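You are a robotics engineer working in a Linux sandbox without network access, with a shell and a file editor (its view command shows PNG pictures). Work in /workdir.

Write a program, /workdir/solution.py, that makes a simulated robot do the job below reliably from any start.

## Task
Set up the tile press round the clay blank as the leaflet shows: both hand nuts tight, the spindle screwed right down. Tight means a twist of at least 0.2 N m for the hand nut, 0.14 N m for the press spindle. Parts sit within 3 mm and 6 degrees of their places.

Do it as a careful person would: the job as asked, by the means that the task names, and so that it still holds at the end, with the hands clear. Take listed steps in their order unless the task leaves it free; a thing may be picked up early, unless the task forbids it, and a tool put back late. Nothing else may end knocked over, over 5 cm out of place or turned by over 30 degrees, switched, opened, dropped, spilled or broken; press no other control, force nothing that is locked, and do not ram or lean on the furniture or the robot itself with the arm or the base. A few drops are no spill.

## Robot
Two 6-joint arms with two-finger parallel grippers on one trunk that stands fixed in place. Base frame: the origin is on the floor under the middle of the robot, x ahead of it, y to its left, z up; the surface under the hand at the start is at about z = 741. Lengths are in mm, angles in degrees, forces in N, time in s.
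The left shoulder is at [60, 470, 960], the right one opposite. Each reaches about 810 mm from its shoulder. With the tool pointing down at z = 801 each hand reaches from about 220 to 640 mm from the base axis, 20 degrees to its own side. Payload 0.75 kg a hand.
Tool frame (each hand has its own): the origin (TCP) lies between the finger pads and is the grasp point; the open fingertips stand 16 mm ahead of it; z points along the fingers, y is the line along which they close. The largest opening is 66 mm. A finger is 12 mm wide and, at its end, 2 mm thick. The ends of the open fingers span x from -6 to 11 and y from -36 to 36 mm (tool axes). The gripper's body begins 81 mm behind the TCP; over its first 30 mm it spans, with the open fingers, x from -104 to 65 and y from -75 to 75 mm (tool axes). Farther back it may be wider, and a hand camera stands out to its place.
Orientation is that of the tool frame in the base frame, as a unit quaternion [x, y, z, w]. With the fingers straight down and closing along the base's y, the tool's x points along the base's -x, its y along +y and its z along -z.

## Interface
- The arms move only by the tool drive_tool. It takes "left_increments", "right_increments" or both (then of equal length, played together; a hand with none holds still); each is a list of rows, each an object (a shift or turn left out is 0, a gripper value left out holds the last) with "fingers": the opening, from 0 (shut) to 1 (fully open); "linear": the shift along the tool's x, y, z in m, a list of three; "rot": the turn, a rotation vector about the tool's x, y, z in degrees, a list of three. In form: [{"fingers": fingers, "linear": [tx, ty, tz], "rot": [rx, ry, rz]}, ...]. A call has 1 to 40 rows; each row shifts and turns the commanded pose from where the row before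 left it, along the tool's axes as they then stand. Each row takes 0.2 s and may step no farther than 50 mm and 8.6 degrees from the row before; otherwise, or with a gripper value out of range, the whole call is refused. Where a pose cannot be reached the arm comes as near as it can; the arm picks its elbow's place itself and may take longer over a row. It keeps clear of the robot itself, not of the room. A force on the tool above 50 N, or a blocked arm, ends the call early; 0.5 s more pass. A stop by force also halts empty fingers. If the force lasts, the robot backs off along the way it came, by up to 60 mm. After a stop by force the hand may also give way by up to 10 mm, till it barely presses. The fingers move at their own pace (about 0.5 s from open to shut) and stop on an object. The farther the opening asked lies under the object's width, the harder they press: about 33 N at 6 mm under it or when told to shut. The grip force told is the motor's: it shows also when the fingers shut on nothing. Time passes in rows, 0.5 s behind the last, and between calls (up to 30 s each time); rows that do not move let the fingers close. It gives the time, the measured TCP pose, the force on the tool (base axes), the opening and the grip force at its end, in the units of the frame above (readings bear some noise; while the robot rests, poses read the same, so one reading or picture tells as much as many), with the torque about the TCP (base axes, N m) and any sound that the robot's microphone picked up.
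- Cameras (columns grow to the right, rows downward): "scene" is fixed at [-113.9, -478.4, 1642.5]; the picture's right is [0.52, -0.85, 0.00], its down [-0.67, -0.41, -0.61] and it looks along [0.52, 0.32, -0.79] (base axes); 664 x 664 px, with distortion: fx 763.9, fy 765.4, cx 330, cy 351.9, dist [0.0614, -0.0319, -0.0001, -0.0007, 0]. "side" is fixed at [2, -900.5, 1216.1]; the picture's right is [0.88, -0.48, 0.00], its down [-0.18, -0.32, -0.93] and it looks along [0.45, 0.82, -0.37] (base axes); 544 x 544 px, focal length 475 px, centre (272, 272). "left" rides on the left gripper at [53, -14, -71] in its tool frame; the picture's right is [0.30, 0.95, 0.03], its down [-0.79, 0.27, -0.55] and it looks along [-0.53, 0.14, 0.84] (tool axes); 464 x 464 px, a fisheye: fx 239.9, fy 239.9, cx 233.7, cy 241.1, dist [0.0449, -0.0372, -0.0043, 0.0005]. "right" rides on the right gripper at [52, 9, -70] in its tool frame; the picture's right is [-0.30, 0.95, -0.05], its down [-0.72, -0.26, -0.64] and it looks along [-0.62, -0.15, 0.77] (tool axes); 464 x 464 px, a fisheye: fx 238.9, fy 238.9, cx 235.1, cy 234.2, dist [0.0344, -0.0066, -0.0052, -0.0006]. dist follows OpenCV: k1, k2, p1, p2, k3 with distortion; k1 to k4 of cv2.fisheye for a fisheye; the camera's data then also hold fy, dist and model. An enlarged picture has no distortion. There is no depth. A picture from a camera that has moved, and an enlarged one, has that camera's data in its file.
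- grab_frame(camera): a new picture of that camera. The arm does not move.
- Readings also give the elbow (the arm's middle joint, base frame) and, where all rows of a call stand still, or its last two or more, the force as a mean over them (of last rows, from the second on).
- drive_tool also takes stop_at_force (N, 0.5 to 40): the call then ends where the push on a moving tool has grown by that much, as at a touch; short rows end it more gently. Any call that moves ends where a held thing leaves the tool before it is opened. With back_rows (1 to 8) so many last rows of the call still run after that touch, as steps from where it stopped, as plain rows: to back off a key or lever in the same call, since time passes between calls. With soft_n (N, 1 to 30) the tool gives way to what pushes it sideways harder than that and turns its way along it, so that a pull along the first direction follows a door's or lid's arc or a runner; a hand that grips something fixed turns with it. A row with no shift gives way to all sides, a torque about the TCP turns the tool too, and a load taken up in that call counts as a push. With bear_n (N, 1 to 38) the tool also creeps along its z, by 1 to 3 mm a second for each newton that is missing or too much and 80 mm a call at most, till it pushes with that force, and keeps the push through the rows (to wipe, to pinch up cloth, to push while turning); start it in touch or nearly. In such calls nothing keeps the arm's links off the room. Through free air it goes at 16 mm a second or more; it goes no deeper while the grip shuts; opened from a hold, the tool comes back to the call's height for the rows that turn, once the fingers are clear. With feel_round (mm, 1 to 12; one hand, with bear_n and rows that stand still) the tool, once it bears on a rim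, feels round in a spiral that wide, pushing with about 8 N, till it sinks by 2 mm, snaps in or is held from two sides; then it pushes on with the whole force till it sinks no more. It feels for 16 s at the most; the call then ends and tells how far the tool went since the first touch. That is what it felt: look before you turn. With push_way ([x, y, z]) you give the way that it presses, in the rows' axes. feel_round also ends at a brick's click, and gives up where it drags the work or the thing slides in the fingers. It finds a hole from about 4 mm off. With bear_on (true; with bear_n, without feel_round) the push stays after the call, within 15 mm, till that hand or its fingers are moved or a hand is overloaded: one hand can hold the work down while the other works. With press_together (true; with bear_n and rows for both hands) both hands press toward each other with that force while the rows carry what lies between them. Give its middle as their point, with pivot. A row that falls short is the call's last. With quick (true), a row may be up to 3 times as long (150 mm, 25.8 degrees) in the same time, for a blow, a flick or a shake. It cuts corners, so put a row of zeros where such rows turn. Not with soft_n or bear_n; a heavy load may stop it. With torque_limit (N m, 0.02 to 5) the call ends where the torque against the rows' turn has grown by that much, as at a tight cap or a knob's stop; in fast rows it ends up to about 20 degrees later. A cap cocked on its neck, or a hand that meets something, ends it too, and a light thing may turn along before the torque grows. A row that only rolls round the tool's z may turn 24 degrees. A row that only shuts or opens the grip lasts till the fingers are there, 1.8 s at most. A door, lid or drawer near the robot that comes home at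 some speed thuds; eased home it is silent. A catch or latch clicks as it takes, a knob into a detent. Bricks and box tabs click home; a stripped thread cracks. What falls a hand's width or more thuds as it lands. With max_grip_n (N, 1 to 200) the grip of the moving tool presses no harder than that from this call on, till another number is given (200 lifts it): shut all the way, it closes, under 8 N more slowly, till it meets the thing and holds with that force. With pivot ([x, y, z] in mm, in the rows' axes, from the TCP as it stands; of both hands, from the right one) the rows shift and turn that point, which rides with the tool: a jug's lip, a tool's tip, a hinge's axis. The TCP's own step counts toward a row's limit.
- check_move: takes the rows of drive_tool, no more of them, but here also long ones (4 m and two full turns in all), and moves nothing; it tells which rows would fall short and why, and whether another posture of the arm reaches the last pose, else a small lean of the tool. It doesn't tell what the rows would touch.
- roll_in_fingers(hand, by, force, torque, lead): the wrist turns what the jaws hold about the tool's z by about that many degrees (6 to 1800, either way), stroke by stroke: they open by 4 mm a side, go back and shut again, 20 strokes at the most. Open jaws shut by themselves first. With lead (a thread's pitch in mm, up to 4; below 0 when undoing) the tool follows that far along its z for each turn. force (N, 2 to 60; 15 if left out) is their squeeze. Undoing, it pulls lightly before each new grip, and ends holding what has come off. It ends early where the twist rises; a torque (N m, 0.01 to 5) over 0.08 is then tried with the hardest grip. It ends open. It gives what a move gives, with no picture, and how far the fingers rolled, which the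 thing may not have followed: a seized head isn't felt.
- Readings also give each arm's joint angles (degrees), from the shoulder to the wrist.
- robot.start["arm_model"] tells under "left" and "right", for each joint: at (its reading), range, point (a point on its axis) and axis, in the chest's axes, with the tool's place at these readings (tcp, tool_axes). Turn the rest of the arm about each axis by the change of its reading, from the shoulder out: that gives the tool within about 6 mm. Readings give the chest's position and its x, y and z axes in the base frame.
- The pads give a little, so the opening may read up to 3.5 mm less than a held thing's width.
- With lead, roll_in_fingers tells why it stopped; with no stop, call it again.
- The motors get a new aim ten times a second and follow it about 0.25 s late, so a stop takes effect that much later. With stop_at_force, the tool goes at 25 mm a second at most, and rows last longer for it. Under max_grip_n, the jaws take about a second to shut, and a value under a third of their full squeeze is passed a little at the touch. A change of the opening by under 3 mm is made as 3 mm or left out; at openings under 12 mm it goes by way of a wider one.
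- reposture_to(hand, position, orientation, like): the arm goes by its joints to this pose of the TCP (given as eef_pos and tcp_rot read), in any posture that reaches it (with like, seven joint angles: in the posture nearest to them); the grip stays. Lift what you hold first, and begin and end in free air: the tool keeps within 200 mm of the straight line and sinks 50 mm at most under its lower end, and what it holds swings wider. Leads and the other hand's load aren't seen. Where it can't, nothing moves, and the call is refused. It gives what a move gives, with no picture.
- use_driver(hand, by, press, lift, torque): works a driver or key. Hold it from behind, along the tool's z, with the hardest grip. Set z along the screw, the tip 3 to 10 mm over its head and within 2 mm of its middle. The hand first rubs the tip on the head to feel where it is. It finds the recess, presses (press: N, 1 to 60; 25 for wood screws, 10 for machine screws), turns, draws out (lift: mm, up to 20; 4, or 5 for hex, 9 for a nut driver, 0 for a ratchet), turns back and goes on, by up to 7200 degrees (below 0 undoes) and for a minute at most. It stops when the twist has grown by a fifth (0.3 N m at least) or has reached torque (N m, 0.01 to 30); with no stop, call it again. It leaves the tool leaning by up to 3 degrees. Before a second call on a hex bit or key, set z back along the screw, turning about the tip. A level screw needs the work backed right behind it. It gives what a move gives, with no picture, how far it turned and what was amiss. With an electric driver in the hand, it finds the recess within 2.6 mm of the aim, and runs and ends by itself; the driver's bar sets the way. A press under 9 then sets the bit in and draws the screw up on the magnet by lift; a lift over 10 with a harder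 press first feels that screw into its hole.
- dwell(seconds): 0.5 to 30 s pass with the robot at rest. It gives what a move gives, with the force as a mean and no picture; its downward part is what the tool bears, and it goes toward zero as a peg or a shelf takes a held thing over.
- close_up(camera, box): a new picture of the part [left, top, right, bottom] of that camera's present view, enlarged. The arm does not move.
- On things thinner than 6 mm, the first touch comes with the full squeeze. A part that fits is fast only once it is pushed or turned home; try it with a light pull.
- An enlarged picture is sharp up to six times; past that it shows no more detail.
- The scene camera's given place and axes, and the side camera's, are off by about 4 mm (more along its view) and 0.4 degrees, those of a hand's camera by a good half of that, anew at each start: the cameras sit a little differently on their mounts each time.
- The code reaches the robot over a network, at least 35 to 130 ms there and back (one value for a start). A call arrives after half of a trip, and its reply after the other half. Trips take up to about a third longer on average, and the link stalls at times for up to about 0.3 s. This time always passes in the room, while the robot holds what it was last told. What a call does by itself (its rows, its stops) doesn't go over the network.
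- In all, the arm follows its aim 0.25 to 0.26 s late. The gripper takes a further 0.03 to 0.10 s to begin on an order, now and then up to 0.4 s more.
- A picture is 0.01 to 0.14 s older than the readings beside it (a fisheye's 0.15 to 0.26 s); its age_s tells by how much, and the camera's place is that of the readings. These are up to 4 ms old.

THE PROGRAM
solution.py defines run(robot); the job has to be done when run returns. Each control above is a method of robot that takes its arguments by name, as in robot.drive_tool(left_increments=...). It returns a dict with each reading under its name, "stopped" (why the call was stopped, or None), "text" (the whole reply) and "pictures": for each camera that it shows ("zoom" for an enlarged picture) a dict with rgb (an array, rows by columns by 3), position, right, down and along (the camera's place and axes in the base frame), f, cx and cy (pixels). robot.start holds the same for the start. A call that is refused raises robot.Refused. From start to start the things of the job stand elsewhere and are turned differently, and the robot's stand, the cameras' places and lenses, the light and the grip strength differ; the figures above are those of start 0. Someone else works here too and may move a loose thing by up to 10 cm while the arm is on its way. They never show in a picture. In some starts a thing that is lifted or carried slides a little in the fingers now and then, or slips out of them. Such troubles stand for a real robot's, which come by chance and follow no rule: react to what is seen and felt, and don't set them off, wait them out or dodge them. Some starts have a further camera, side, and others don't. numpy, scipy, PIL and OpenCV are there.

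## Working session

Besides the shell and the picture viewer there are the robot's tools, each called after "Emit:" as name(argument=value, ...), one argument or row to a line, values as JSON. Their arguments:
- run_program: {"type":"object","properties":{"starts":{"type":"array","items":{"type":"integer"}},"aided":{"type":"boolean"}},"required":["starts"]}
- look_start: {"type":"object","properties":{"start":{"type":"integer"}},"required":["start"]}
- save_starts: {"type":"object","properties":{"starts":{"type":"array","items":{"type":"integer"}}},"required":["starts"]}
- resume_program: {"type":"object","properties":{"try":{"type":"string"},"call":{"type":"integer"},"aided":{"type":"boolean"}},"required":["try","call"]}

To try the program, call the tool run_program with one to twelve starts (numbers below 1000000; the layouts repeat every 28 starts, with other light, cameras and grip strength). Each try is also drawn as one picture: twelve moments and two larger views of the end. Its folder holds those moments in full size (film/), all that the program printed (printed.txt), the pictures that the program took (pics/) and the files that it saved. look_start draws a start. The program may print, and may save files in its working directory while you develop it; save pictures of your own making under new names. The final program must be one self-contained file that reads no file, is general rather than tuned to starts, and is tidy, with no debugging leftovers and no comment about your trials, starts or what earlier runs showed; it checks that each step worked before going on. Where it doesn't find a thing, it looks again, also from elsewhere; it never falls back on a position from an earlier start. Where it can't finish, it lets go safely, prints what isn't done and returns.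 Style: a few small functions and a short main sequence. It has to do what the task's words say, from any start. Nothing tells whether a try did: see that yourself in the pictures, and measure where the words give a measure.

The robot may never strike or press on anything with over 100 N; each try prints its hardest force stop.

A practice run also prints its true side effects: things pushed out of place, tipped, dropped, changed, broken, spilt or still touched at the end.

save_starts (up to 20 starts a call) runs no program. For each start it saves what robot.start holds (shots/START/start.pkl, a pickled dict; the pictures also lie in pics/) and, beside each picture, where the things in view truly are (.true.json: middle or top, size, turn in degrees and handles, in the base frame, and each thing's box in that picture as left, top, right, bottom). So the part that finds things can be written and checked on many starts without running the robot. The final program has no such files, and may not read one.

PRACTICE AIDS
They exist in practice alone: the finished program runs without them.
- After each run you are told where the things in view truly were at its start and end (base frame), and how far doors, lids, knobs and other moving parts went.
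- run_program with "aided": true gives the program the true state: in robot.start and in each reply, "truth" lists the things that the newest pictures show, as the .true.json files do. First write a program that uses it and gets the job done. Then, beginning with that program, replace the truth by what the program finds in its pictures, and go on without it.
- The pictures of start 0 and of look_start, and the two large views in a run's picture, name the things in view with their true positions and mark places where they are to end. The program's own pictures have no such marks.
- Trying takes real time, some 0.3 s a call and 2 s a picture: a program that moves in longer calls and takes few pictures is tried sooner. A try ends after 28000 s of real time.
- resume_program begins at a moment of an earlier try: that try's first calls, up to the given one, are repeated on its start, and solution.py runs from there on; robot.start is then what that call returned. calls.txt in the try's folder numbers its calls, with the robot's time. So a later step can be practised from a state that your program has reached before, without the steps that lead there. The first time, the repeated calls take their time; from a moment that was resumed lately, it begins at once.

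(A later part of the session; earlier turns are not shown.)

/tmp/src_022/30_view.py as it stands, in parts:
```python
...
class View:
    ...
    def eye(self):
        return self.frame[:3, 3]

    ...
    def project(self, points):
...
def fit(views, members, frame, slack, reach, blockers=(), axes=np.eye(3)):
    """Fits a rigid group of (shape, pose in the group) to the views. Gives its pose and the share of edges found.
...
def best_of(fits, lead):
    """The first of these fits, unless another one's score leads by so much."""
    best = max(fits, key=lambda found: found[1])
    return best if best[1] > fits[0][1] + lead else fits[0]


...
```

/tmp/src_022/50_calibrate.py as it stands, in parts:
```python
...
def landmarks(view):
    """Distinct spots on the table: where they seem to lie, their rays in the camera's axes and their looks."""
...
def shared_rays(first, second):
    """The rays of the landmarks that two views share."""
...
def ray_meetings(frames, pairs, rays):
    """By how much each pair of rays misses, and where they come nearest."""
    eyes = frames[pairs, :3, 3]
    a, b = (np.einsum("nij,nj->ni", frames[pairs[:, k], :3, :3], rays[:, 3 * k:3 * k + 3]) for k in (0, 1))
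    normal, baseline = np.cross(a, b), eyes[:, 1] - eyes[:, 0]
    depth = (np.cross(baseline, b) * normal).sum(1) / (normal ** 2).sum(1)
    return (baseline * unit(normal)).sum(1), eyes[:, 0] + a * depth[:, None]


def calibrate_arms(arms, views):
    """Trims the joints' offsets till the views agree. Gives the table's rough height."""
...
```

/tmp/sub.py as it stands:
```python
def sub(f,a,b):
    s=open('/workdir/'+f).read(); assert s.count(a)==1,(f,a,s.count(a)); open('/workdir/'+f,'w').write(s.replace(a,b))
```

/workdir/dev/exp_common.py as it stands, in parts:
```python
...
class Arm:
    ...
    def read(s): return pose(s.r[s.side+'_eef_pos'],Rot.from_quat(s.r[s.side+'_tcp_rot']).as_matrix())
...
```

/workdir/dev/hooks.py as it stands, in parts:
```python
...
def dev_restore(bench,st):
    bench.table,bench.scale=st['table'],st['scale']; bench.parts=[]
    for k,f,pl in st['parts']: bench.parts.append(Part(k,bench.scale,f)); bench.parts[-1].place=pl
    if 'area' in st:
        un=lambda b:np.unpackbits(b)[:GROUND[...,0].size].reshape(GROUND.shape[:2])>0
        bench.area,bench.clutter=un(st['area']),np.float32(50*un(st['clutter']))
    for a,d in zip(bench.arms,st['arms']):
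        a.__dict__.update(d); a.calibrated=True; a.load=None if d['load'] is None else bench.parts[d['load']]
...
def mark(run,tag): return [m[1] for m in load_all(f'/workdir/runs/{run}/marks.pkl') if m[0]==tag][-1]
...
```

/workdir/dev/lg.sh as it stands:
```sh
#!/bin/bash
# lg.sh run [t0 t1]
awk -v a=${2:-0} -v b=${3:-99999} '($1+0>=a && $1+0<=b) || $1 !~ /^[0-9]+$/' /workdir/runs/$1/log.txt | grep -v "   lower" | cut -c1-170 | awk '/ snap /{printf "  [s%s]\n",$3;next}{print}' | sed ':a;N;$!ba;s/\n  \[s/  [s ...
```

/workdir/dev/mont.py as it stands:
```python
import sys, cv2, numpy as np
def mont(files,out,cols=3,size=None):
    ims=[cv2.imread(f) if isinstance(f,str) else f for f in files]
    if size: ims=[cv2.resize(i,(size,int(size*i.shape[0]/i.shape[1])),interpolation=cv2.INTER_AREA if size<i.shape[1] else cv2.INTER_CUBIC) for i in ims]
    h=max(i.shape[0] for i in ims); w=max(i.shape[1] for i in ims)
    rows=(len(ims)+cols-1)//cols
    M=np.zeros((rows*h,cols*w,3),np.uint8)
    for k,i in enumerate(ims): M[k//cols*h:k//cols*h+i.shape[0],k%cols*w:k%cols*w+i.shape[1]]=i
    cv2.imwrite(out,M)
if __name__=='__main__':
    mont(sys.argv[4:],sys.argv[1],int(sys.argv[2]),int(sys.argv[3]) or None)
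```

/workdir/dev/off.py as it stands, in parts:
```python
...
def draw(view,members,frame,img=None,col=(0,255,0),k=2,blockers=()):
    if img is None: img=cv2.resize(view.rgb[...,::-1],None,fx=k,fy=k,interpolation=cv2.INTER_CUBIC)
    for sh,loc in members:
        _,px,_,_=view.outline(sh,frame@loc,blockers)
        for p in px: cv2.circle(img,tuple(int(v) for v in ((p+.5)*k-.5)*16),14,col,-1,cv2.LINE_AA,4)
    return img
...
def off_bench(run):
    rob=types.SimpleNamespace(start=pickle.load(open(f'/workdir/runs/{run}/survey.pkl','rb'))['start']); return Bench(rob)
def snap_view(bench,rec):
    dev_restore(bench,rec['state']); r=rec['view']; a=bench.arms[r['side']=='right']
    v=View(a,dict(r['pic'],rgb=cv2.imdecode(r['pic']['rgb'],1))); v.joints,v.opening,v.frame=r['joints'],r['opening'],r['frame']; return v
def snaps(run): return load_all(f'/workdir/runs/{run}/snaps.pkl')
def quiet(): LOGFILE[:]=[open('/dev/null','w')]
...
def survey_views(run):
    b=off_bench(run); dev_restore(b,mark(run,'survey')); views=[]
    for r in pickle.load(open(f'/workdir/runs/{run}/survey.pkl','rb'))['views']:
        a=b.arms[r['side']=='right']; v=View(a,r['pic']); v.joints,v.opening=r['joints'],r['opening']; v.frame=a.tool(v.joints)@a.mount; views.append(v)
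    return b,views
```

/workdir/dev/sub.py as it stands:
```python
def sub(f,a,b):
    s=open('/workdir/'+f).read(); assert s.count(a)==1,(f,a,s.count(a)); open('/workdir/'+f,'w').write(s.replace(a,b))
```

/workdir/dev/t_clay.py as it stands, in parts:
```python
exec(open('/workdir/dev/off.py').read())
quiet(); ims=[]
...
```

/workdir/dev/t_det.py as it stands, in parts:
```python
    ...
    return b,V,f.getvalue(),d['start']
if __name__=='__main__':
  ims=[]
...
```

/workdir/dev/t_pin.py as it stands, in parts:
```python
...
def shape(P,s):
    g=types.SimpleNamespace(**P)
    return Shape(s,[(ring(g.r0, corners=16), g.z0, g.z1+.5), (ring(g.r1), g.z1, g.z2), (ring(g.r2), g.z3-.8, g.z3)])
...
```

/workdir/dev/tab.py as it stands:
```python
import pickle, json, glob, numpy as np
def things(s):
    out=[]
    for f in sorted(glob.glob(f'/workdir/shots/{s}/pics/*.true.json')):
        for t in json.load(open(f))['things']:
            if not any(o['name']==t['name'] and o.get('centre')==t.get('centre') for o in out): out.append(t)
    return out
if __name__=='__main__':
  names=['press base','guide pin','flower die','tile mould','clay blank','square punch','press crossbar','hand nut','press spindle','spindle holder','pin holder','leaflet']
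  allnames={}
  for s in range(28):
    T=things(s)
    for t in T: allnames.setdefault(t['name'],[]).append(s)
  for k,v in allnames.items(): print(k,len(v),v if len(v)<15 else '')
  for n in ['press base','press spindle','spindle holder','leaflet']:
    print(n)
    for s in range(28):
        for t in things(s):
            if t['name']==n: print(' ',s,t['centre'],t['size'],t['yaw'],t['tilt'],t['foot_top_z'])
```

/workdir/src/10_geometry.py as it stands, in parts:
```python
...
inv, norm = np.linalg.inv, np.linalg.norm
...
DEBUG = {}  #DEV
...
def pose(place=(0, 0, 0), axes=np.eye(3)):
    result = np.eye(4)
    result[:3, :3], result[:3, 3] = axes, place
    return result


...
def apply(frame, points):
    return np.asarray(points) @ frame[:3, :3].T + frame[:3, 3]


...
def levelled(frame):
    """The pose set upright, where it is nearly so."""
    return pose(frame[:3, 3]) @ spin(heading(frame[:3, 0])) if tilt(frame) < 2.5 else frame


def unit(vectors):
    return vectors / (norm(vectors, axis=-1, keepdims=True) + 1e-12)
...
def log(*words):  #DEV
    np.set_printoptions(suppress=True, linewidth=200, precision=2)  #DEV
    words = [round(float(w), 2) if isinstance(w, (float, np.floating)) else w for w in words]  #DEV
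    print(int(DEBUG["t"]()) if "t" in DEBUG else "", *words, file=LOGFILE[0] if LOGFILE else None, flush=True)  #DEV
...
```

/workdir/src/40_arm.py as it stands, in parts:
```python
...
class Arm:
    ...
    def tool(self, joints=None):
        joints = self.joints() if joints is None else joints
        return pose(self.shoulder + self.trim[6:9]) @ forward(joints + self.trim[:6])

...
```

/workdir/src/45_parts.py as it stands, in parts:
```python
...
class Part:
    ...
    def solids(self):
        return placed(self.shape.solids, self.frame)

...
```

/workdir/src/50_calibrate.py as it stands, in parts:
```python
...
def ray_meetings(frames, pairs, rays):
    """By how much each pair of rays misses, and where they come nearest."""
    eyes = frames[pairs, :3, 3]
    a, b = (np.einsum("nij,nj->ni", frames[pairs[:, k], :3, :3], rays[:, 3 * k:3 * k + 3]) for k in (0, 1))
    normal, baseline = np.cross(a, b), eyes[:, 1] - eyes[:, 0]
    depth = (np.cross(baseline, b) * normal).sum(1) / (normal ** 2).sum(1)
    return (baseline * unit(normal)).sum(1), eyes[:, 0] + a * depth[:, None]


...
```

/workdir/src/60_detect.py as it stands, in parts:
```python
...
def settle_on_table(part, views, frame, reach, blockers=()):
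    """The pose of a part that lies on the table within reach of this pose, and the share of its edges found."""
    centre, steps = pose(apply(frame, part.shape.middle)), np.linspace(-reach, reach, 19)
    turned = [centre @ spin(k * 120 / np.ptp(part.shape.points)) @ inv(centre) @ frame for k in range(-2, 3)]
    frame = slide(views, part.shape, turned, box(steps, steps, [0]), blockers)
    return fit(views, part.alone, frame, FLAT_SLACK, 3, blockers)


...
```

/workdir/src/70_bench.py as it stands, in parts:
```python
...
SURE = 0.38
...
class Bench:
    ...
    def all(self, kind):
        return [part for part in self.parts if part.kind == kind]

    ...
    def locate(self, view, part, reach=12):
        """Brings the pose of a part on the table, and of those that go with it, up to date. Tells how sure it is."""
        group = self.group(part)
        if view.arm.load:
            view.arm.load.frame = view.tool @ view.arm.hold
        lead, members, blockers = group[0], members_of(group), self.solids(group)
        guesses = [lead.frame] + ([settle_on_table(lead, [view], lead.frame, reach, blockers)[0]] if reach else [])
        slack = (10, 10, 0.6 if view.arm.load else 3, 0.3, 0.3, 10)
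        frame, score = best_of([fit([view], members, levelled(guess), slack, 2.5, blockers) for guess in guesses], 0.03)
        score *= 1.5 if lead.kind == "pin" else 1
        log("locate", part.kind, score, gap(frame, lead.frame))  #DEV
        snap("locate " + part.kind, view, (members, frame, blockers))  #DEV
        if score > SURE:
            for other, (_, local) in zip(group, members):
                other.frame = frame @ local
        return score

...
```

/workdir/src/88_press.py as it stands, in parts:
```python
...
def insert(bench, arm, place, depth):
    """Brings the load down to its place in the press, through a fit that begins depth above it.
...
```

```bash
cd /workdir && ls -d runs/04[2-8]*/snaps.pkl | wc -l; cat > /tmp/tdepth.py <<'E'
exec(open('/workdir/dev/off.py').read()); quiet()
ims=[]; N=0
for path in sorted(glob.glob('/workdir/runs/04[2-8]*/snaps.pkl'))[int(sys.argv[1])::2]:
    run=path.split('/')[-2]
    try: b=off_bench(run); dev_restore(b,mark(run,'survey'))
    except Exception as e: continue
    for rec in snaps(run):
        if not rec['tag'].startswith('locate'): continue
        kind=rec['tag'][7:]
        if kind in('pin','base'): continue
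        v=snap_view(b,rec)
        if v.arm.load: continue
        p=min(b.all(kind),key=lambda q:norm(q.middle-v.tool[:3,3]))
        if p.place is not None: continue
        bl=b.solids([p]); sl=(10,10,3,.3,.3,10)
        g=[p.frame,settle_on_table(p,[v],p.frame,12,bl)[0]]
        f0,s0=best_of([fit([v],p.alone,levelled(x),sl,2.5,bl) for x in g],0.03)
        ray=apply(f0,p.shape.middle)-v.eye; ray/=-ray[2]; N+=1
        alt=[fit([v],p.alone,pose(ray*d)@f0,sl,2.5,bl) for d in (-11,-6,6,11)]
        f1,s1=max(alt,key=lambda q:q[1])
        if s1>s0+0.06 and s1>SURE:
            print(run,rec['n'],kind,f'{s0:.2f} {s1:.2f} dz {f1[2,3]-f0[2,3]:.1f} low0 {apply(f0,p.shape.points)[:,2].min()-b.table:.1f} dist {norm(v.eye-p.middle):.0f}',flush=True)
            im=draw(v,p.alone,f1,draw(v,p.alone,f0),(255,0,255)); c=(v.project(p.middle)[0]*2).astype(int).clip(200,720)
            im=im[c[1]-200:c[1]+200,c[0]-200:c[0]+200].copy(); cv2.putText(im,f"{run[9:]}:{rec['n']} {s0:.2f} {s1:.2f}",(4,16),0,.55,(0,255,255),1); ims.append(im)
print(N); pickle.dump(ims,open(f'/tmp/ims{sys.argv[1]}.pkl','wb'))
E
(python /tmp/tdepth.py 0 > /tmp/o0 2>&1 & python /tmp/tdepth.py 1 > /tmp/o1 2>&1; wait); cat /tmp/o0 /tmp/o1
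```

```text
42
042_start132 93 nut 0.59 0.66 dz -1.4 low0 0.2 dist 101
042_start137 135 spindle 0.41 0.49 dz -5.3 low0 -2.2 dist 130
042_start143 3 punch 0.69 0.80 dz -1.3 low0 -1.4 dist 100
043_start146 55 punch 0.71 0.79 dz -0.6 low0 -1.6 dist 103
044_start152 55 clay 0.65 0.72 dz -1.0 low0 -0.4 dist 111
047_start176 42 die 0.68 0.79 dz -3.3 low0 -3.2 dist 128
048_start182 109 nut 0.67 0.77 dz -1.8 low0 -0.9 dist 110
790
043_start149 86 nut 0.68 0.76 dz -1.3 low0 1.5 dist 102
043_start149 147 spindle 0.48 0.55 dz -5.5 low0 -0.0 dist 133
044_start153 138 nut 0.73 0.79 dz -0.8 low0 -0.9 dist 103
044_start157 64 punch 0.61 0.70 dz -1.0 low0 -0.8 dist 120
048_start183 51 clay 0.44 0.72 dz 6.9 low0 -1.0 dist 142
048_start183 56 clay 0.51 0.70 dz -11.2 low0 2.5 dist 138
048_start183 58 clay 0.51 0.60 dz -9.4 low0 -0.1 dist 110
048_start183 66 clay 0.49 0.71 dz -8.6 low0 -0.2 dist 107
048_start183 76 clay 0.51 0.68 dz -9.2 low0 0.2 dist 109
048_start183 84 clay 0.52 0.63 dz -8.9 low0 0.6 dist 107
048_start185 62 punch 0.64 0.70 dz -1.2 low0 0.2 dist 107
803
```

```bash
cd /workdir && python - <<'E'
import pickle,sys
sys.path.insert(0,'dev')
from mont import mont
a=pickle.load(open('/tmp/ims0.pkl','rb')); b=pickle.load(open('/tmp/ims1.pkl','rb'))
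mont([a[1],b[1],a[5],b[4],b[5],b[6]],'/tmp/m.png',3,450)
E
dev/lg.sh 048_start183 0 470 | grep -E "locate|table|calib|survey" | head -50
```

```text
73 MARK survey
120 locate base 0.67 [-0.54 -1.25 -0.59 0.41 0.13 0.19] [s1]
123 locate base 0.56 [-0.51 -0.26 -0.66 0.1 -0.2 -0.16] [s2]
130 locate base 0.41 [-0.21 -0.61 -0.52 -0.09 -0.26 -0.12] [s3]
179 locate base 0.69 [-0.17 0.37 0.55 0.56 -0.67 -0.1 ] [s5]
182 locate base 0.69 [ 0.04 0.01 -0.33 -0.13 -0.06 -0.11] [s6]
188 locate base 0.57 [-1.15 -0.19 -0.63 0.26 -0.19 0.23] [s7]
221 locate pin 0.55 [-1.16 0.17 -0.92 -0.02 0.02 0.58] [s9]
224 locate pin 0.51 [-0.39 -0.12 -0.75 -0.05 0. 0.59] [s10]
234 locate pin 0.45 [-0.17 -0.07 -0.69 0.07 -0.03 0.31] [s11]
242 locate base 0.67 [-0.58 -0.83 -0.51 0.4 -1.07 -0.2 ] [s13]
253 locate base 0.56 [ 0.27 0.09 -0.25 0.12 0.12 -0.2 ] [s14]
257 locate base 0.6 [ 0.28 0.62 -0.83 -0.05 0.29 0.08] [s15]
263 locate pin 0.64 [-0.41 -1.53 -0.29 -0.07 0. -0.24] [s17]
268 locate pin 0.68 [-0.36 -0.57 -0.92 0.07 0.02 -0.04] [s18]
271 locate pin 0.66 [-0.21 -0.06 -0.77 -0.01 0. 0.13] [s19]
281 locate base 0.57 [-0.67 2.24 1.09 -0.07 -0.33 -0.04] [s21]
289 locate base 0.5 [-0.26 -0.55 -0.26 0.06 0.11 -0.01] [s22]
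293 locate base 0.54 [ 0.38 0.84 0.68 0.14 0.03 -0.1 ] [s23]
302 locate die 0.69 [ 0.02 -1.16 -2.06 -0.08 -0.05 0.13] [s25]
306 locate die 0.73 [ 0.19 -0.46 -0.51 -0.04 0.06 -0.05] [s26]
308 locate die 0.72 [-0.01 -0.07 -0.67 -0.01 0. 0.03] [s27]
321 locate base 0.4 [ 1.94 -0.86 -0.13 -0.13 -0.12 0.38] [s29]
335 locate base 0.29 [-0.2 -0.24 0.09 0.05 -0.04 -0.12] [s30]
339 locate base 0.55 [-0.4 -0.13 -0.05 -0.04 0.12 0.12] [s31]
389 locate mould 0.75 [-2.64 -3.1 2.61 0.09 0. -0.31] [s34]
392 locate mould 0.74 [-0.43 -0.29 -0.43 -0.02 -0.02 -0.17] [s35]
395 locate mould 0.73 [-0.54 -0.22 -0.18 -0.03 -0.01 0.18] [s36]
416 locate mould 0.73 [ 3.42 -2.19 6.58 0.01 0.01 0.2 ] [s38]
431 locate mould 0.4 [-0.18 0.27 -1.56 -0.01 0.03 -0.14] [s39]
434 locate mould 0.4 [ 0.16 -0.08 -2.22 -0.01 0. -0.71] [s40]
438 locate mould 0.4 [ 0.42 -0.32 -0.59 -0. -0.01 -0.39] [s41]
453 locate base 0.59 [-0.22 0.14 0.59 0.02 0.36 -0.21] [s43]
470 locate base 0.49 [-0.12 0.09 -0.13 -0. -0.28 0.2 ] [s44]
```

View /tmp/m.png

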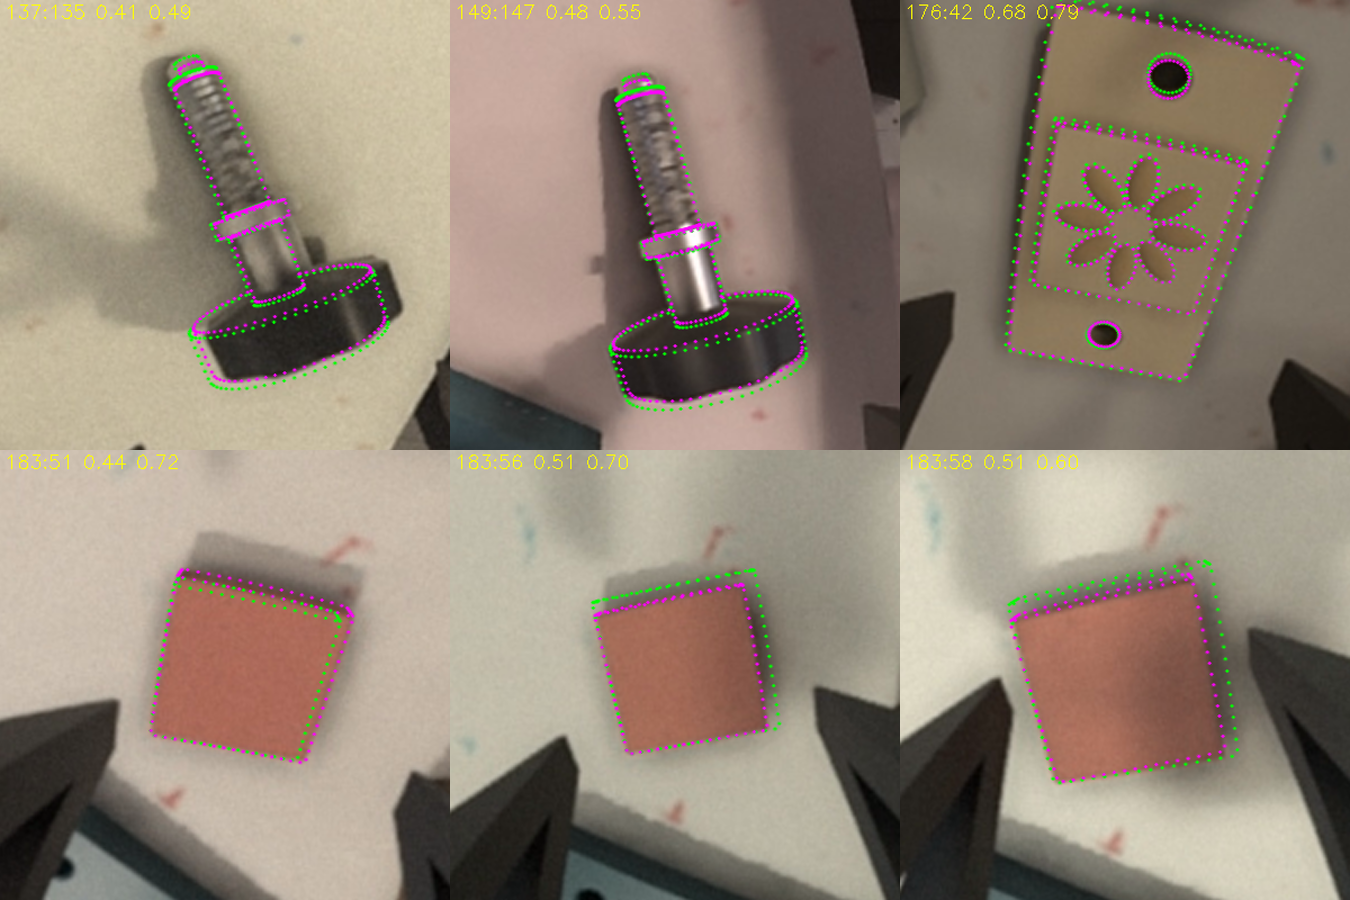

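```bash
cd /workdir && cat > /tmp/tcal.py <<'E'
exec(open('/workdir/dev/off.py').read()); quiet()
for run in sys.argv[1:]:
    b,views=survey_views(run); views=[v for v in views if v.fisheye is not None][:14]
    for a in b.arms: a.trim=np.zeros(12)
    for v in views: v.frame=v.arm.tool(v.joints)@v.arm.mount
    marks=[landmarks(v) for v in views]
    tz=calibrate_arms(b.arms,views); miss,pairs=DEBUG['miss'],DEBUG['pairs']
    shared={(i,j):shared_rays(marks[i],marks[j]) for i,j in dict.fromkeys(map(tuple,pairs))}
    rays=np.vstack(list(shared.values())); m,pl=ray_meetings(np.array([v.frame for v in views]),pairs,rays)
    side=np.array([v.arm.side=='right' for v in views])[pairs].sum(1)
    lv=tz+np.arange(-25,25,.5)
    print(run,f'tz {tz} table {b.table:.1f} sc {b.scale:.3f}',*[f"{'LXR'[k]} n{(side==k).sum()} med{np.median(abs(m[side==k])):.2f} z{lv[np.exp(-((pl[(side==k)&(abs(m)<1.5),2:]-lv)/2.5)**2).sum(0).argmax()]-b.table:.1f}" for k in range(3)],flush=True)
    if len(sys.argv)==2:
        print([len(q[0]) for q in marks])
        for k,r in shared.items():
            s=(pairs==k).all(1); print(k,len(r),np.median(m[s]).round(1),np.median(pl[s],0).round())
E
python /tmp/tcal.py 048_start183; python /tmp/tcal.py $(cd runs; ls -d 048_* 047_*)
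```

```text
048_start183 tz 732.5 table 720.7 sc 0.956 L n267 med1.41 z8.3 X n472 med1.41 z12.3 R n506 med0.86 z14.8
[311, 321, 457, 301, 356, 430, 202, 398, 348, 587, 361, 454, 442, 302]
(np.int64(1), np.int64(0)) 9 -1.1 [479. 322. 736.]
(np.int64(2), np.int64(0)) 15 -0.3 [387. 127. 728.]
(np.int64(2), np.int64(1)) 15 -0.2 [479. 283. 739.]
(np.int64(3), np.int64(2)) 21 1.6 [714.  -4. 755.]
(np.int64(4), np.int64(0)) 13 -29.5 [324.  -5. 704.]
(np.int64(4), np.int64(2)) 26 1.8 [384.  77. 727.]
(np.int64(4), np.int64(3)) 27 -0.3 [ 418. -146.  729.]
(np.int64(5), np.int64(0)) 18 -0.3 [342.  85. 726.]
(np.int64(5), np.int64(2)) 14 0.3 [393. 158. 733.]
(np.int64(5), np.int64(3)) 22 -0.7 [ 408. -162.  732.]
(np.int64(5), np.int64(4)) 41 0.4 [402. -39. 732.]
(np.int64(6), np.int64(0)) 12 29.8 [449. 383. 656.]
(np.int64(6), np.int64(1)) 7 4.2 [466. 315. 737.]
(np.int64(6), np.int64(2)) 10 2.6 [426. 207. 730.]
(np.int64(6), np.int64(5)) 17 -1.9 [458. 282. 734.]
(np.int64(7), np.int64(3)) 9 0.2 [ 406. -171.  734.]
(np.int64(7), np.int64(4)) 10 -0.5 [344. -90. 727.]
(np.int64(7), np.int64(5)) 25 0.6 [ 309. -155.  731.]
(np.int64(8), np.int64(7)) 18 2.3 [ 395. -334.  732.]
(np.int64(9), np.int64(2)) 8 -1.0 [322. -49. 724.]
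(np.int64(9), np.int64(3)) 25 -1.0 [ 424. -143.  734.]
(np.int64(9), np.int64(4)) 17 0.1 [ 413. -143.  733.]
(np.int64(9), np.int64(5)) 15 0.6 [ 414. -157.  734.]
(np.int64(9), np.int64(6)) 9 -25.7 [299.  61. 688.]
(np.int64(9), np.int64(7)) 20 0.6 [ 377. -153.  731.]
(np.int64(9), np.int64(8)) 49 0.0 [ 555. -223.  729.]
(np.int64(10), np.int64(0)) 8 -1.0 [378.  92. 718.]
(np.int64(10), np.int64(2)) 11 2.6 [446.  60. 718.]
(np.int64(10), np.int64(3)) 13 -7.1 [714. -10. 752.]
(np.int64(10), np.int64(4)) 9 -0.8 [439.  78. 718.]
(np.int64(10), np.int64(5)) 11 -8.4 [429. 149. 716.]
(np.int64(10), np.int64(8)) 21 0.2 [ 726. -105.  748.]
(np.int64(10), np.int64(9)) 32 -0.2 [726. -39. 758.]
(np.int64(11), np.int64(2)) 8 4.2 [379.   3. 735.]
(np.int64(11), np.int64(3)) 27 -0.2 [ 410. -150.  732.]
(np.int64(11), np.int64(4)) 24 0.7 [ 414. -107.  730.]
(np.int64(11), np.int64(5)) 28 -0.2 [ 388. -107.  727.]
(np.int64(11), np.int64(7)) 36 -1.3 [ 395. -132.  735.]
(np.int64(11), np.int64(8)) 14 -0.4 [ 585. -152.  739.]
(np.int64(11), np.int64(9)) 40 1.6 [ 405. -149.  736.]
(np.int64(11), np.int64(10)) 26 -0.1 [423.  -2. 723.]
(np.int64(12), np.int64(0)) 13 -3.2 [338. 110. 717.]
(np.int64(12), np.int64(2)) 12 2.1 [387. 154. 720.]
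(np.int64(12), np.int64(3)) 24 0.2 [ 418. -160.  732.]
(np.int64(12), np.int64(4)) 22 -0.1 [ 398. -124.  732.]
(np.int64(12), np.int64(5)) 57 -0.4 [ 438. -128.  787.]
(np.int64(12), np.int64(6)) 18 -0.2 [416. 204. 700.]
(np.int64(12), np.int64(7)) 30 0.5 [ 388. -112.  734.]
(np.int64(12), np.int64(9)) 27 0.1 [ 413. -143.  734.]
(np.int64(12), np.int64(10)) 13 -0.3 [394. 167. 713.]
(np.int64(12), np.int64(11)) 45 -0.4 [ 405. -132.  729.]
(np.int64(13), np.int64(3)) 30 -0.5 [ 418. -157.  731.]
(np.int64(13), np.int64(4)) 17 0.5 [ 413. -144.  730.]
(np.int64(13), np.int64(5)) 22 0.1 [ 408. -174.  728.]
(np.int64(13), np.int64(7)) 32 0.1 [ 403. -157.  735.]
(np.int64(13), np.int64(8)) 17 -0.4 [ 479. -320.  732.]
(np.int64(13), np.int64(9)) 42 0.3 [ 414. -157.  734.]
(np.int64(13), np.int64(10)) 8 72.0 [ 402. -121.  981.]
(np.int64(13), np.int64(12)) 36 0.5 [ 410. -159.  735.]
047_start165 tz 744.0 table 743.4 sc 0.969 L n271 med0.48 z1.1 X n265 med1.15 z0.1 R n216 med0.91 z-2.4
047_start167 tz 745.0 table 746.3 sc 0.966 L n368 med0.57 z-1.3 X n253 med1.33 z-1.3 R n169 med1.79 z-0.3
047_start169 tz 745.5 table 746.5 sc 0.944 L n469 med0.63 z10.5 X n371 med0.83 z-1.5 R n243 med2.74 z-0.0
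047_start174 tz 736.5 table 736.4 sc 0.923 L n526 med0.64 z0.1 X n218 med0.96 z0.1 R n129 med1.00 z1.6
047_start175 tz 740.5 table 730.9 sc 0.974 L n530 med0.80 z31.6 X n416 med0.92 z10.1 R n356 med0.67 z-0.9
047_start176 tz 744.5 table 740.5 sc 0.920 L n540 med0.43 z-4.5 X n338 med2.73 z1.5 R n270 med1.43 z0.0
048_start179 tz 750.5 table 750.8 sc 0.978 L n364 med0.50 z-1.3 X n339 med0.50 z0.2 R n201 med0.79 z0.2
048_start180 tz 744.5 table 745.3 sc 0.932 L n383 med0.42 z-1.3 X n280 med1.23 z10.2 R n288 med1.13 z0.2
048_start181 tz 730.5 table 729.9 sc 0.968 L n615 med0.55 z11.6 X n420 med1.00 z0.6 R n312 med1.11 z-2.9
048_start182 tz 735.0 table 734.3 sc 0.994 L n206 med0.49 z13.2 X n237 med0.59 z11.7 R n202 med0.70 z0.2
048_start183 tz 732.5 table 720.7 sc 0.956 L n267 med1.41 z8.3 X n472 med1.41 z12.3 R n506 med0.86 z14.8
048_start184 tz 737.5 table 738.3 sc 0.981 L n278 med0.79 z8.2 X n466 med1.44 z11.2 R n288 med1.02 z-0.3
048_start185 tz 751.5 table 741.1 sc 0.995 L n272 med0.85 z9.9 X n304 med0.88 z10.4 R n248 med0.97 z-0.1
048_start186 tz 735.5 table 736.2 sc 0.938 L n385 med0.58 z-1.7 X n515 med1.48 z-0.2 R n352 med0.95 z0.3
048_start200 tz 732.0 table 733.2 sc 0.941 L n605 med0.63 z9.8 X n392 med0.77 z-0.7 R n196 med1.27 z-1.2
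```

```bash
cd /workdir && cat > /tmp/tcal2.py <<'E'
exec(open('/workdir/dev/off.py').read()); quiet()
def prep(run):
    b,views=survey_views(run); views=[v for v in views if v.fisheye is not None][:14]
    for a in b.arms: a.trim=np.zeros(12)
    for v in views: v.frame=v.arm.tool(v.joints)@v.arm.mount
    c=f'/tmp/rays_{run}.pkl'
    if not os.path.exists(c):
        marks=[landmarks(v) for v in views]
        shared = {(i, j): shared_rays(marks[i], marks[j]) for i in range(len(views)) for j in range(i) if norm(views[i].eye - views[j].eye) > 40}
        pickle.dump((np.array([pair for pair in shared for _ in shared[pair]]), np.vstack(list(shared.values()))),open(c,'wb'))
    return (b,views,*pickle.load(open(c,'rb')))
def solve(b,views,pairs,rays,trims,scales=(20, 10, 6, 4, 2, 1.5, 1, 1, 1),meet=ray_meetings):
    def frames(trims):
        for arm, trim in zip(b.arms, trims.reshape(2, -1)): arm.trim = trim
        return np.array([view.arm.tool(view.joints) @ view.arm.mount for view in views])
    stiffness = np.diag(1 / np.tile([2] * 6 + [2] * 3 + [0.25] * 3, 2) ** 2)
    for scale in scales:
        miss, places = meet(frames(trims), pairs, rays)
        rates = np.array([meet(frames(trims + step), pairs, rays)[0] - miss for step in np.eye(24) / 1e3]) * 1e3
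        weighted = rates * 0.25 / (scale ** 2 + miss ** 2)
        trims = trims - np.linalg.solve(weighted @ rates.T + stiffness, weighted @ miss + stiffness @ trims)
    miss, places = meet(frames(trims), pairs, rays)
    return trims,miss,places,0.25*np.log(1+miss**2).sum()+trims@stiffness@trims
def meet2(frames,pairs,rays):
    eyes = frames[pairs, :3, 3]
    a, b = (np.einsum("nij,nj->ni", frames[pairs[:, k], :3, :3], rays[:, 3 * k:3 * k + 3]) for k in (0, 1))
    normal, baseline = np.cross(a, b), eyes[:, 1] - eyes[:, 0]
    depth = (np.cross(baseline, b) * normal).sum(1) / (normal ** 2).sum(1)
    return 300*(baseline * normal).sum(1)/norm(np.cross(baseline,unit(a+b)),axis=1), eyes[:, 0] + a * depth[:, None]
if __name__=='__main__':
  for run in sys.argv[1:]:
    P=prep(run)
    for name,kw in (('old',{}),('long',dict(scales=np.repeat((20,10,6,4,2,1.5,1),6))),('ang',dict(meet=meet2)),('anglong',dict(meet=meet2,scales=np.repeat((20,10,6,4,2,1.5,1),4)))):
        t,m,pl,c=solve(*P,np.zeros(24),**kw)
        print(run[-3:],name.ljust(7),f'{c:.0f} med {np.median(abs(m)):.2f}',t[:6],t[12:18])
E
python /tmp/tcal2.py 048_start183 047_start176 047_start169 048_start179
```

```text
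183 old     477 med 1.16 [ 0.87  1.98 -0.06 -2.78 -1.    0.25] [-0.81  3.09 -1.25  2.3  -0.5  -0.02]
183 long    475 med 1.13 [ 0.81  1.77 -0.04 -2.74 -0.98  0.25] [-0.79  2.97 -1.17  2.25 -0.52  0.  ]
183 ang     302 med 0.61 [ 1.38 -0.47  0.61 -3.52 -0.81  0.62] [-0.75 -0.   -0.37  2.32 -0.45  0.  ]
183 anglong 302 med 0.60 [ 1.39 -0.48  0.63 -3.55 -0.82  0.63] [-0.74  0.   -0.38  2.32 -0.44  0.  ]
176 old     439 med 0.86 [-1.72  0.07  0.11  4.69  0.21  0.44] [ 1.36 -0.96  1.5  -3.79 -0.89  0.59]
176 long    426 med 0.80 [-1.72  0.14  0.06  4.69  0.29  0.44] [ 1.32 -0.37  1.19 -3.89 -0.73  0.63]
176 ang     352 med 0.64 [-1.7   0.2   0.04  4.68  0.28  0.44] [ 1.32 -0.39  1.21 -3.89 -0.77  0.62]
176 anglong 352 med 0.63 [-1.7   0.2   0.03  4.68  0.3   0.44] [ 1.32 -0.35  1.18 -3.9  -0.75  0.62]
169 old     514 med 0.95 [ 0.04  0.09 -0.22  0.14 -0.07  5.16] [ 0.36  0.28 -0.42 -1.42 -0.2   0.65]
169 long    514 med 0.95 [ 0.04  0.08 -0.22  0.14 -0.06  5.16] [ 0.36  0.28 -0.42 -1.41 -0.22  0.64]
169 ang     453 med 0.78 [ 0.03  0.1  -0.21  0.14 -0.09  5.16] [ 0.36  0.3  -0.43 -1.43 -0.19  0.65]
169 anglong 453 med 0.79 [ 0.03  0.1  -0.21  0.14 -0.09  5.16] [ 0.37  0.3  -0.43 -1.42 -0.21  0.65]
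179 old     217 med 0.54 [ 0.69 -0.48  0.55 -0.33  0.66  3.36] [ 1.25  0.14 -0.56 -1.66 -1.28 -1.37]
179 long    217 med 0.54 [ 0.69 -0.48  0.54 -0.33  0.66  3.36] [ 1.25  0.14 -0.55 -1.66 -1.29 -1.38]
179 ang     187 med 0.46 [ 0.69 -0.47  0.55 -0.33  0.66  3.36] [ 1.26  0.13 -0.54 -1.67 -1.3  -1.37]
179 anglong 187 med 0.46 [ 0.69 -0.47  0.55 -0.33  0.66  3.36] [ 1.26  0.13 -0.53 -1.67 -1.3  -1.38]
```

```bash
cd /workdir && cat > /tmp/tcal3.py <<'E'
src=open('/tmp/tcal2.py').read().split("if __name__")[0]; exec(src)
for path in sorted(glob.glob('/workdir/runs/0[34]*/marks.pkl'))[int(sys.argv[1])::2]:
    run=path.split('/')[-2]
    try: P=prep(run)
    except Exception as e: continue
    t0,m0,_,c0=solve(*P,np.zeros(24)); t1,m1,_,c1=solve(*P,np.zeros(24),meet=meet2)
    t2,_,_,c2=solve(*P,np.zeros(24),meet=meet2,scales=np.repeat((20,10,6,4,2,1.5,1),3))
    _,m1o,_,c1o=solve(*P,t1,scales=())
    print(run[:3],run[9:],f'{c0:.0f}>{c1o:.0f} d{abs(t0-t1).max():.2f} conv{abs(t2-t1).max():.2f}',end=' | ',flush=True)
E
(python /tmp/tcal3.py 0 > /tmp/o0 2>&1 & python /tmp/tcal3.py 1 > /tmp/o1 2>&1; wait); cat /tmp/o0 /tmp/o1
```

```text
030 100 329>329 d0.14 conv0.01 | 030 102 238>238 d0.36 conv0.01 | 030 104 553>553 d0.17 conv0.00 | 030 115 568>569 d0.10 conv0.05 | 033 0 546>546 d0.28 conv0.01 | 033 7 517>518 d0.15 conv0.00 | 034 105 228>228 d0.07 conv0.00 | 034 108 286>287 d0.09 conv0.00 | 034 110 307>308 d0.36 conv0.00 | 034 112 253>253 d0.09 conv0.00 | 039 103 370>371 d0.18 conv0.00 | 039 11 777>777 d0.15 conv0.01 | 039 14 576>576 d0.21 conv0.00 | 040 114 188>188 d0.08 conv0.00 | 040 118 565>565 d0.12 conv0.01 | 040 120 212>212 d0.16 conv0.00 | 040 122 357>357 d0.17 conv0.01 | 040 124 419>420 d0.15 conv0.00 | 041 126 425>426 d0.23 conv0.01 | 041 128 282>282 d0.08 conv0.00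 | 041 130 332>332 d0.26 conv0.01 | 041 133 531>532 d0.16 conv0.01 | 042 132 715>715 d0.14 conv0.03 | 042 135 329>329 d0.14 conv0.01 | 042 137 470>470 d0.20 conv0.01 | 042 140 266>267 d0.11 conv0.01 | 042 143 546>546 d0.04 conv0.00 | 043 144 446>446 d0.33 conv0.02 | 043 146 414>414 d0.26 conv0.01 | 043 148 393>394 d0.27 conv0.01 | 043 150 525>525 d0.14 conv0.01 | 044 152 597>597 d0.16 conv0.03 | 044 154 223>224 d0.31 conv0.00 | 044 156 390>390 d0.14 conv0.00 | 044 158 487>487 d0.19 conv0.00 | 044 160 153>153 d0.10 conv0.01 | 047 167 286>287 d0.12 conv0.02 | 047 174 216>216 d0.08 conv0.00 | 047 176 439>427 d0.57 conv0.03 | 048 180 262>262 d0.32 conv0.01 | 048 182 124>124 d0.10 conv0.00 | 048 184 435>435 d0.14 conv0.01 | 048 186 474>475 d0.19 conv0.00 | 030 101 542>542 d0.09 conv0.00 | 030 103 351>351 d0.07 conv0.00 | 030 107 510>510 d0.04 conv0.01 | 030 117 302>302 d0.18 conv0.00 | 033 4 600>600 d0.28 conv0.03 | 034 102 282>282 d0.17 conv0.01 | 034 106 443>443 d0.13 conv0.01 | 034 109 297>297 d0.10 conv0.01 | 034 111 469>469 d0.11 conv0.03 | 034 113 542>542 d0.14 conv0.01 | 039 106 489>491 d0.22 conv0.01 | 039 111 392>392 d0.12 conv0.03 | 039 22 398>400 d0.25 conv0.01 | 040 116 302>302 d0.20 conv0.01 | 040 119 280>281 d0.23 conv0.01 | 040 121 590>590 d0.30 conv0.00 | 040 123 289>289 d0.06 conv0.01 | 041 125 528>528 d0.45 conv0.00 | 041 127 618>515 d3.52 conv0.02 | 041 129 585>585 d0.04 conv0.01 | 041 131 402>403 d0.23 conv0.00 | 041 138 604>605 d0.09 conv0.00 | 042 134 587>587 d0.35 conv0.01 | 042 136 428>428 d0.08 conv0.00 | 042 139 271>273 d0.18 conv0.01 | 042 141 470>471 d0.20 conv0.00 | 043 142 459>459 d0.11 conv0.01 | 043 145 169>170 d0.47 conv0.00 | 043 147 297>297 d0.22 conv0.01 | 043 149 561>562 d0.22 conv0.02 | 043 151 174>174 d0.10 conv0.02 | 044 153 321>322 d0.24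 conv0.00 | 044 155 442>443 d0.27 conv0.00 | 044 157 167>167 d0.22 conv0.02 | 044 159 429>429 d0.35 conv0.00 | 047 165 247>248 d0.12 conv0.00 | 047 169 514>515 d0.10 conv0.01 | 047 175 443>443 d0.07 conv0.00 | 048 179 217>217 d0.07 conv0.00 | 048 181 359>360 d0.23 conv0.00 | 048 183 477>370 d4.30 conv0.03 | 048 185 268>269 d0.20 conv0.01 | 048 200 416>416 d0.21 conv0.00 | 
```

```bash
cd /workdir && python - <<'E'
exec(open('dev/sub.py').read())
sub('src/50_calibrate.py','''    """By how much each pair of rays misses, and where they come nearest."""''','''    """By how much each pair of rays misses 300 mm from the cameras, and where they come nearest."""''')
sub('src/50_calibrate.py','''    return (baseline * unit(normal)).sum(1), eyes[:, 0] + a * depth[:, None]''','''    return 300 * (baseline * normal).sum(1) / norm(np.cross(baseline, unit(a + b)), axis=1), eyes[:, 0] + a * depth[:, None]''')
sub('src/70_bench.py','''        score *= 1.5 if lead.kind == "pin" else 1
''','''        if lead.kind == "pin":
            score *= 1.5
        elif len(group) == 1:
            depths = [pose(step * unit(lead.middle - view.eye)) @ frame for step in (-12, -7, 7, 12)]
            frame, score = best_of([(frame, score)] + [fit([view], members, guess, slack, 2.5, blockers) for guess in depths], 0.09)
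''')
E
dev/lg.sh 048_start182 | grep -n -A75 "MARK step 9" | cut -c1-190 | head -120
```

```text
253:879 MARK step 9 spindle
254-879 plan spindle 2.41 now 0.3 direct 5.65 arm 1 via [ 389.71 -113.75 738.47] lean 3.08 3.0 w 10.93
255-905 locate spindle 0.53 [-1.82 -1.2 -2.36 -0.01 0. 1.8 ] [s132]
256-908 locate spindle 0.44 [ 0.27 -0.55 -0.27 -0. -0. -0.61] [s133]
257-912 locate spindle 0.44 [ 0.33 -0.57 0.26 -0.01 -0. -0.64] [s134]
258-912 pick spindle off [-0.31 0.27 0.98 0.21 -0.1 -0.65]
259-913 gripped 15.3 10.93 33.0
260-913 TROUBLE the fingers did not get hold of the spindle
261-929 search spindle 170 [ 73.11 0.53 179.96 0.3 73.11 0.5 180. 0. ] [s135]
262-929 plan spindle 2.41 now 0.3 direct 5.66 arm 1 via [ 404.71 -113.75 738.47] lean 1.89 2.0 w 10.93
263-958 locate spindle 0.5 [ 0.73 -3.2 -3.47 -0.06 -0. -0.66] [s136]
264-961 locate spindle 0.42 [-0.54 0.37 0.12 0.01 -0. 0.24] [s137]
265-965 locate spindle 0.48 [ 0.58 -0.34 0.77 0.03 0. -0.8 ] [s138]
266-965 pick spindle off [ 1.54 -0.22 -0.1 -0.07 -0.17 -0.67]
267-966 gripped 10.5 10.93 32.8
268-971 hold spindle 0.43 [-0.52 0.17 0.02 0.06 -0.09 -0.13] 0.43 [-0.52 0.17 0.02 0.06 -0.09 -0.13] [s139]
269-978 locate spindle 0.47 [-1.11 1.37 -2.59 0.05 -0.01 1.42] [s140]
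270-978 plan spindle 1.11 now 0.64 direct 1.11 arm 1 goal [378.75 38.1 819.27] lean 48.05 24.68 w 47.69
271-984 locate spindle 0.7 [ 2.87 1.97 0.57 0.16 -0.04 -1.07] [s141]
272-987 locate spindle 0.73 [-0.39 -0.22 1.12 0.08 -0.02 0.35] [s142]
273-990 locate spindle 0.64 [-0.09 0.1 0.25 0.05 -0.02 0.25] [s143]
274-990 pick spindle off [-0.48 -0.23 0.82 -0.08 -0. 0.48]
275-992 gripped 46.1 47.69 32.8
276-1001 hold spindle 0.59 [ 0.29 -0.11 0.02 0.15 0.34 -0.24] 0.59 [ 0.29 -0.11 0.02 0.15 0.34 -0.24] [s144]
277-1001 locate base 0.63 [-0.06 -1.07 0.01 0.14 0.1 -0.23] [s145]
278-1008 lined 30.21 [-0.2 0.46 37.01 -0.08 -0.15 -0.11] [ 0.3 0.4 -0.5]
279-1012 felt {'seconds': np.float64(3.923571712000001)} [ 0.25 -1.64 -2.87 -0.39 -0.25 -0.18] [-0.5 -2.3 3.5] stops so far: 1
280-1013 locate base 0.63 [ 0.63 -0.54 -0.09 0.1 -0.21 -0.08] [s146]
281-1013 seen [ 0.97 -1.42 -2.79 -0.17 -0.19 -0.1 ]
282-1018 locate base 0.62 [-0.14 -0.29 -0.37 -0.22 0.06 0.03] [s147]
283-1018 mounted spindle 0.58 [-0.02 -0.16 -2.8 -0.99 0.87 0.26] [s148]
284-1031 locate base 0.66 [-0.26 1.89 0.18 0.38 -0.25 0.21] [s149]
285-1034 locate base 0.68 [-0.18 0.16 -0.24 -0.12 0. 0.03] [s150]
286-1034 knob [-0.02 -0.11 -0.7 0.01 -0. 0.42] hand [-2.54 -2.27 21.92 0.86 0.78 -0.55] [s151]
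287-1042 stroke 304.94 10.04 0.0 [ 0.35 -0.15 0.01] [ 2.2 -4.1 4.3] 46.1
288-1048 locate base 0.67 [ 0.02 0.01 0.05 -0.14 -0.08 0.09] [s152]
289-1048 knob [-0.34 0.21 -0.96 -0.05 -0.03 -2.39] hand [ 0.07 0.09 -2.99 0.53 0.51 2.12] [s153]
290-1057 stroke 297.24 8.77 0.0 [0.16 0.11 0.02] [-0.2 -0.2 1.4] 45.6
291-1063 locate base 0.66 [ 0.17 0.01 0. 0. 0.03 -0.14] [s154]
292-1063 knob [ 0.29 0.25 -1.14 -0.05 0.03 -4.13] hand [-2.06 1.81 -3.21 0.79 0.15 4.04] [s155]
293-1069 stroke 298.12 7.53 0.0 [ 0.2 0.02 -0.01] [ 0.3 -1.5 1.1] 46.2
294-1075 locate base 0.67 [-0.03 -0.09 0.2 -0. -0.01 -0.04] [s156]
295-1075 knob [-0.02 -0.24 -0.64 0.03 0.02 0.01] hand [ 0.83 3.27 -3.54 0.21 0.56 -0.08] [s157]
296-1085 stroke 304.59 6.28 0.0 [ 0.31 -0.09 0.01] [-0.6 1.2 0.7] 45.9
297-1090 locate base 0.64 [-0.1 0.16 -0.01 -0.07 -0. 0.08] [s158]
298-1090 knob [-0.34 0.28 -0.99 -0.06 -0.03 -2.1 ] hand [ 0.1 0.81 -3.58 0.67 0.4 2. ] [s159]
299-1097 stroke 297.23 5.02 0.0 [0.15 0.05 0. ] [ 1.8 -5.1 5.7] 46.3
300-1102 locate base 0.67 [ 0.09 -0.29 0.24 0.05 0.07 -0.05] [s160]
301-1102 knob [ 0.22 0.28 -0.41 -0.05 0.02 1.42] hand [-0.46 2.23 -5.83 0.67 0.15 -1.93] [s161]
302-1109 stroke 303.68 3.78 0.0 [ 0.08 -0.19 0.02] [ 1.6 -2.3 0.8] 45.9
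303-1114 locate base 0.65 [-0.17 0.13 -0.16 -0.02 -0.05 0.1 ] [s162]
304-1114 knob [-0.15 -0.15 -0.08 -0. 0. 1.25] hand [-0.19 1.93 -5.13 0.25 0.64 -1.66] [s163]
305-1121 stop 157.1 [-0.01 -0.06 -0.11] stops so far: 1 / row 14 (left hand): the torque grew by the amount asked
306-1124 twists [0. 0.11 0.13 0.41] 45.1 stops so far: 1
307-1124 stroke 297.74 2.51 0.41 [ 0.34 -0.11 0.41] [ 2.2 -3.1 3.1] 45.1
```

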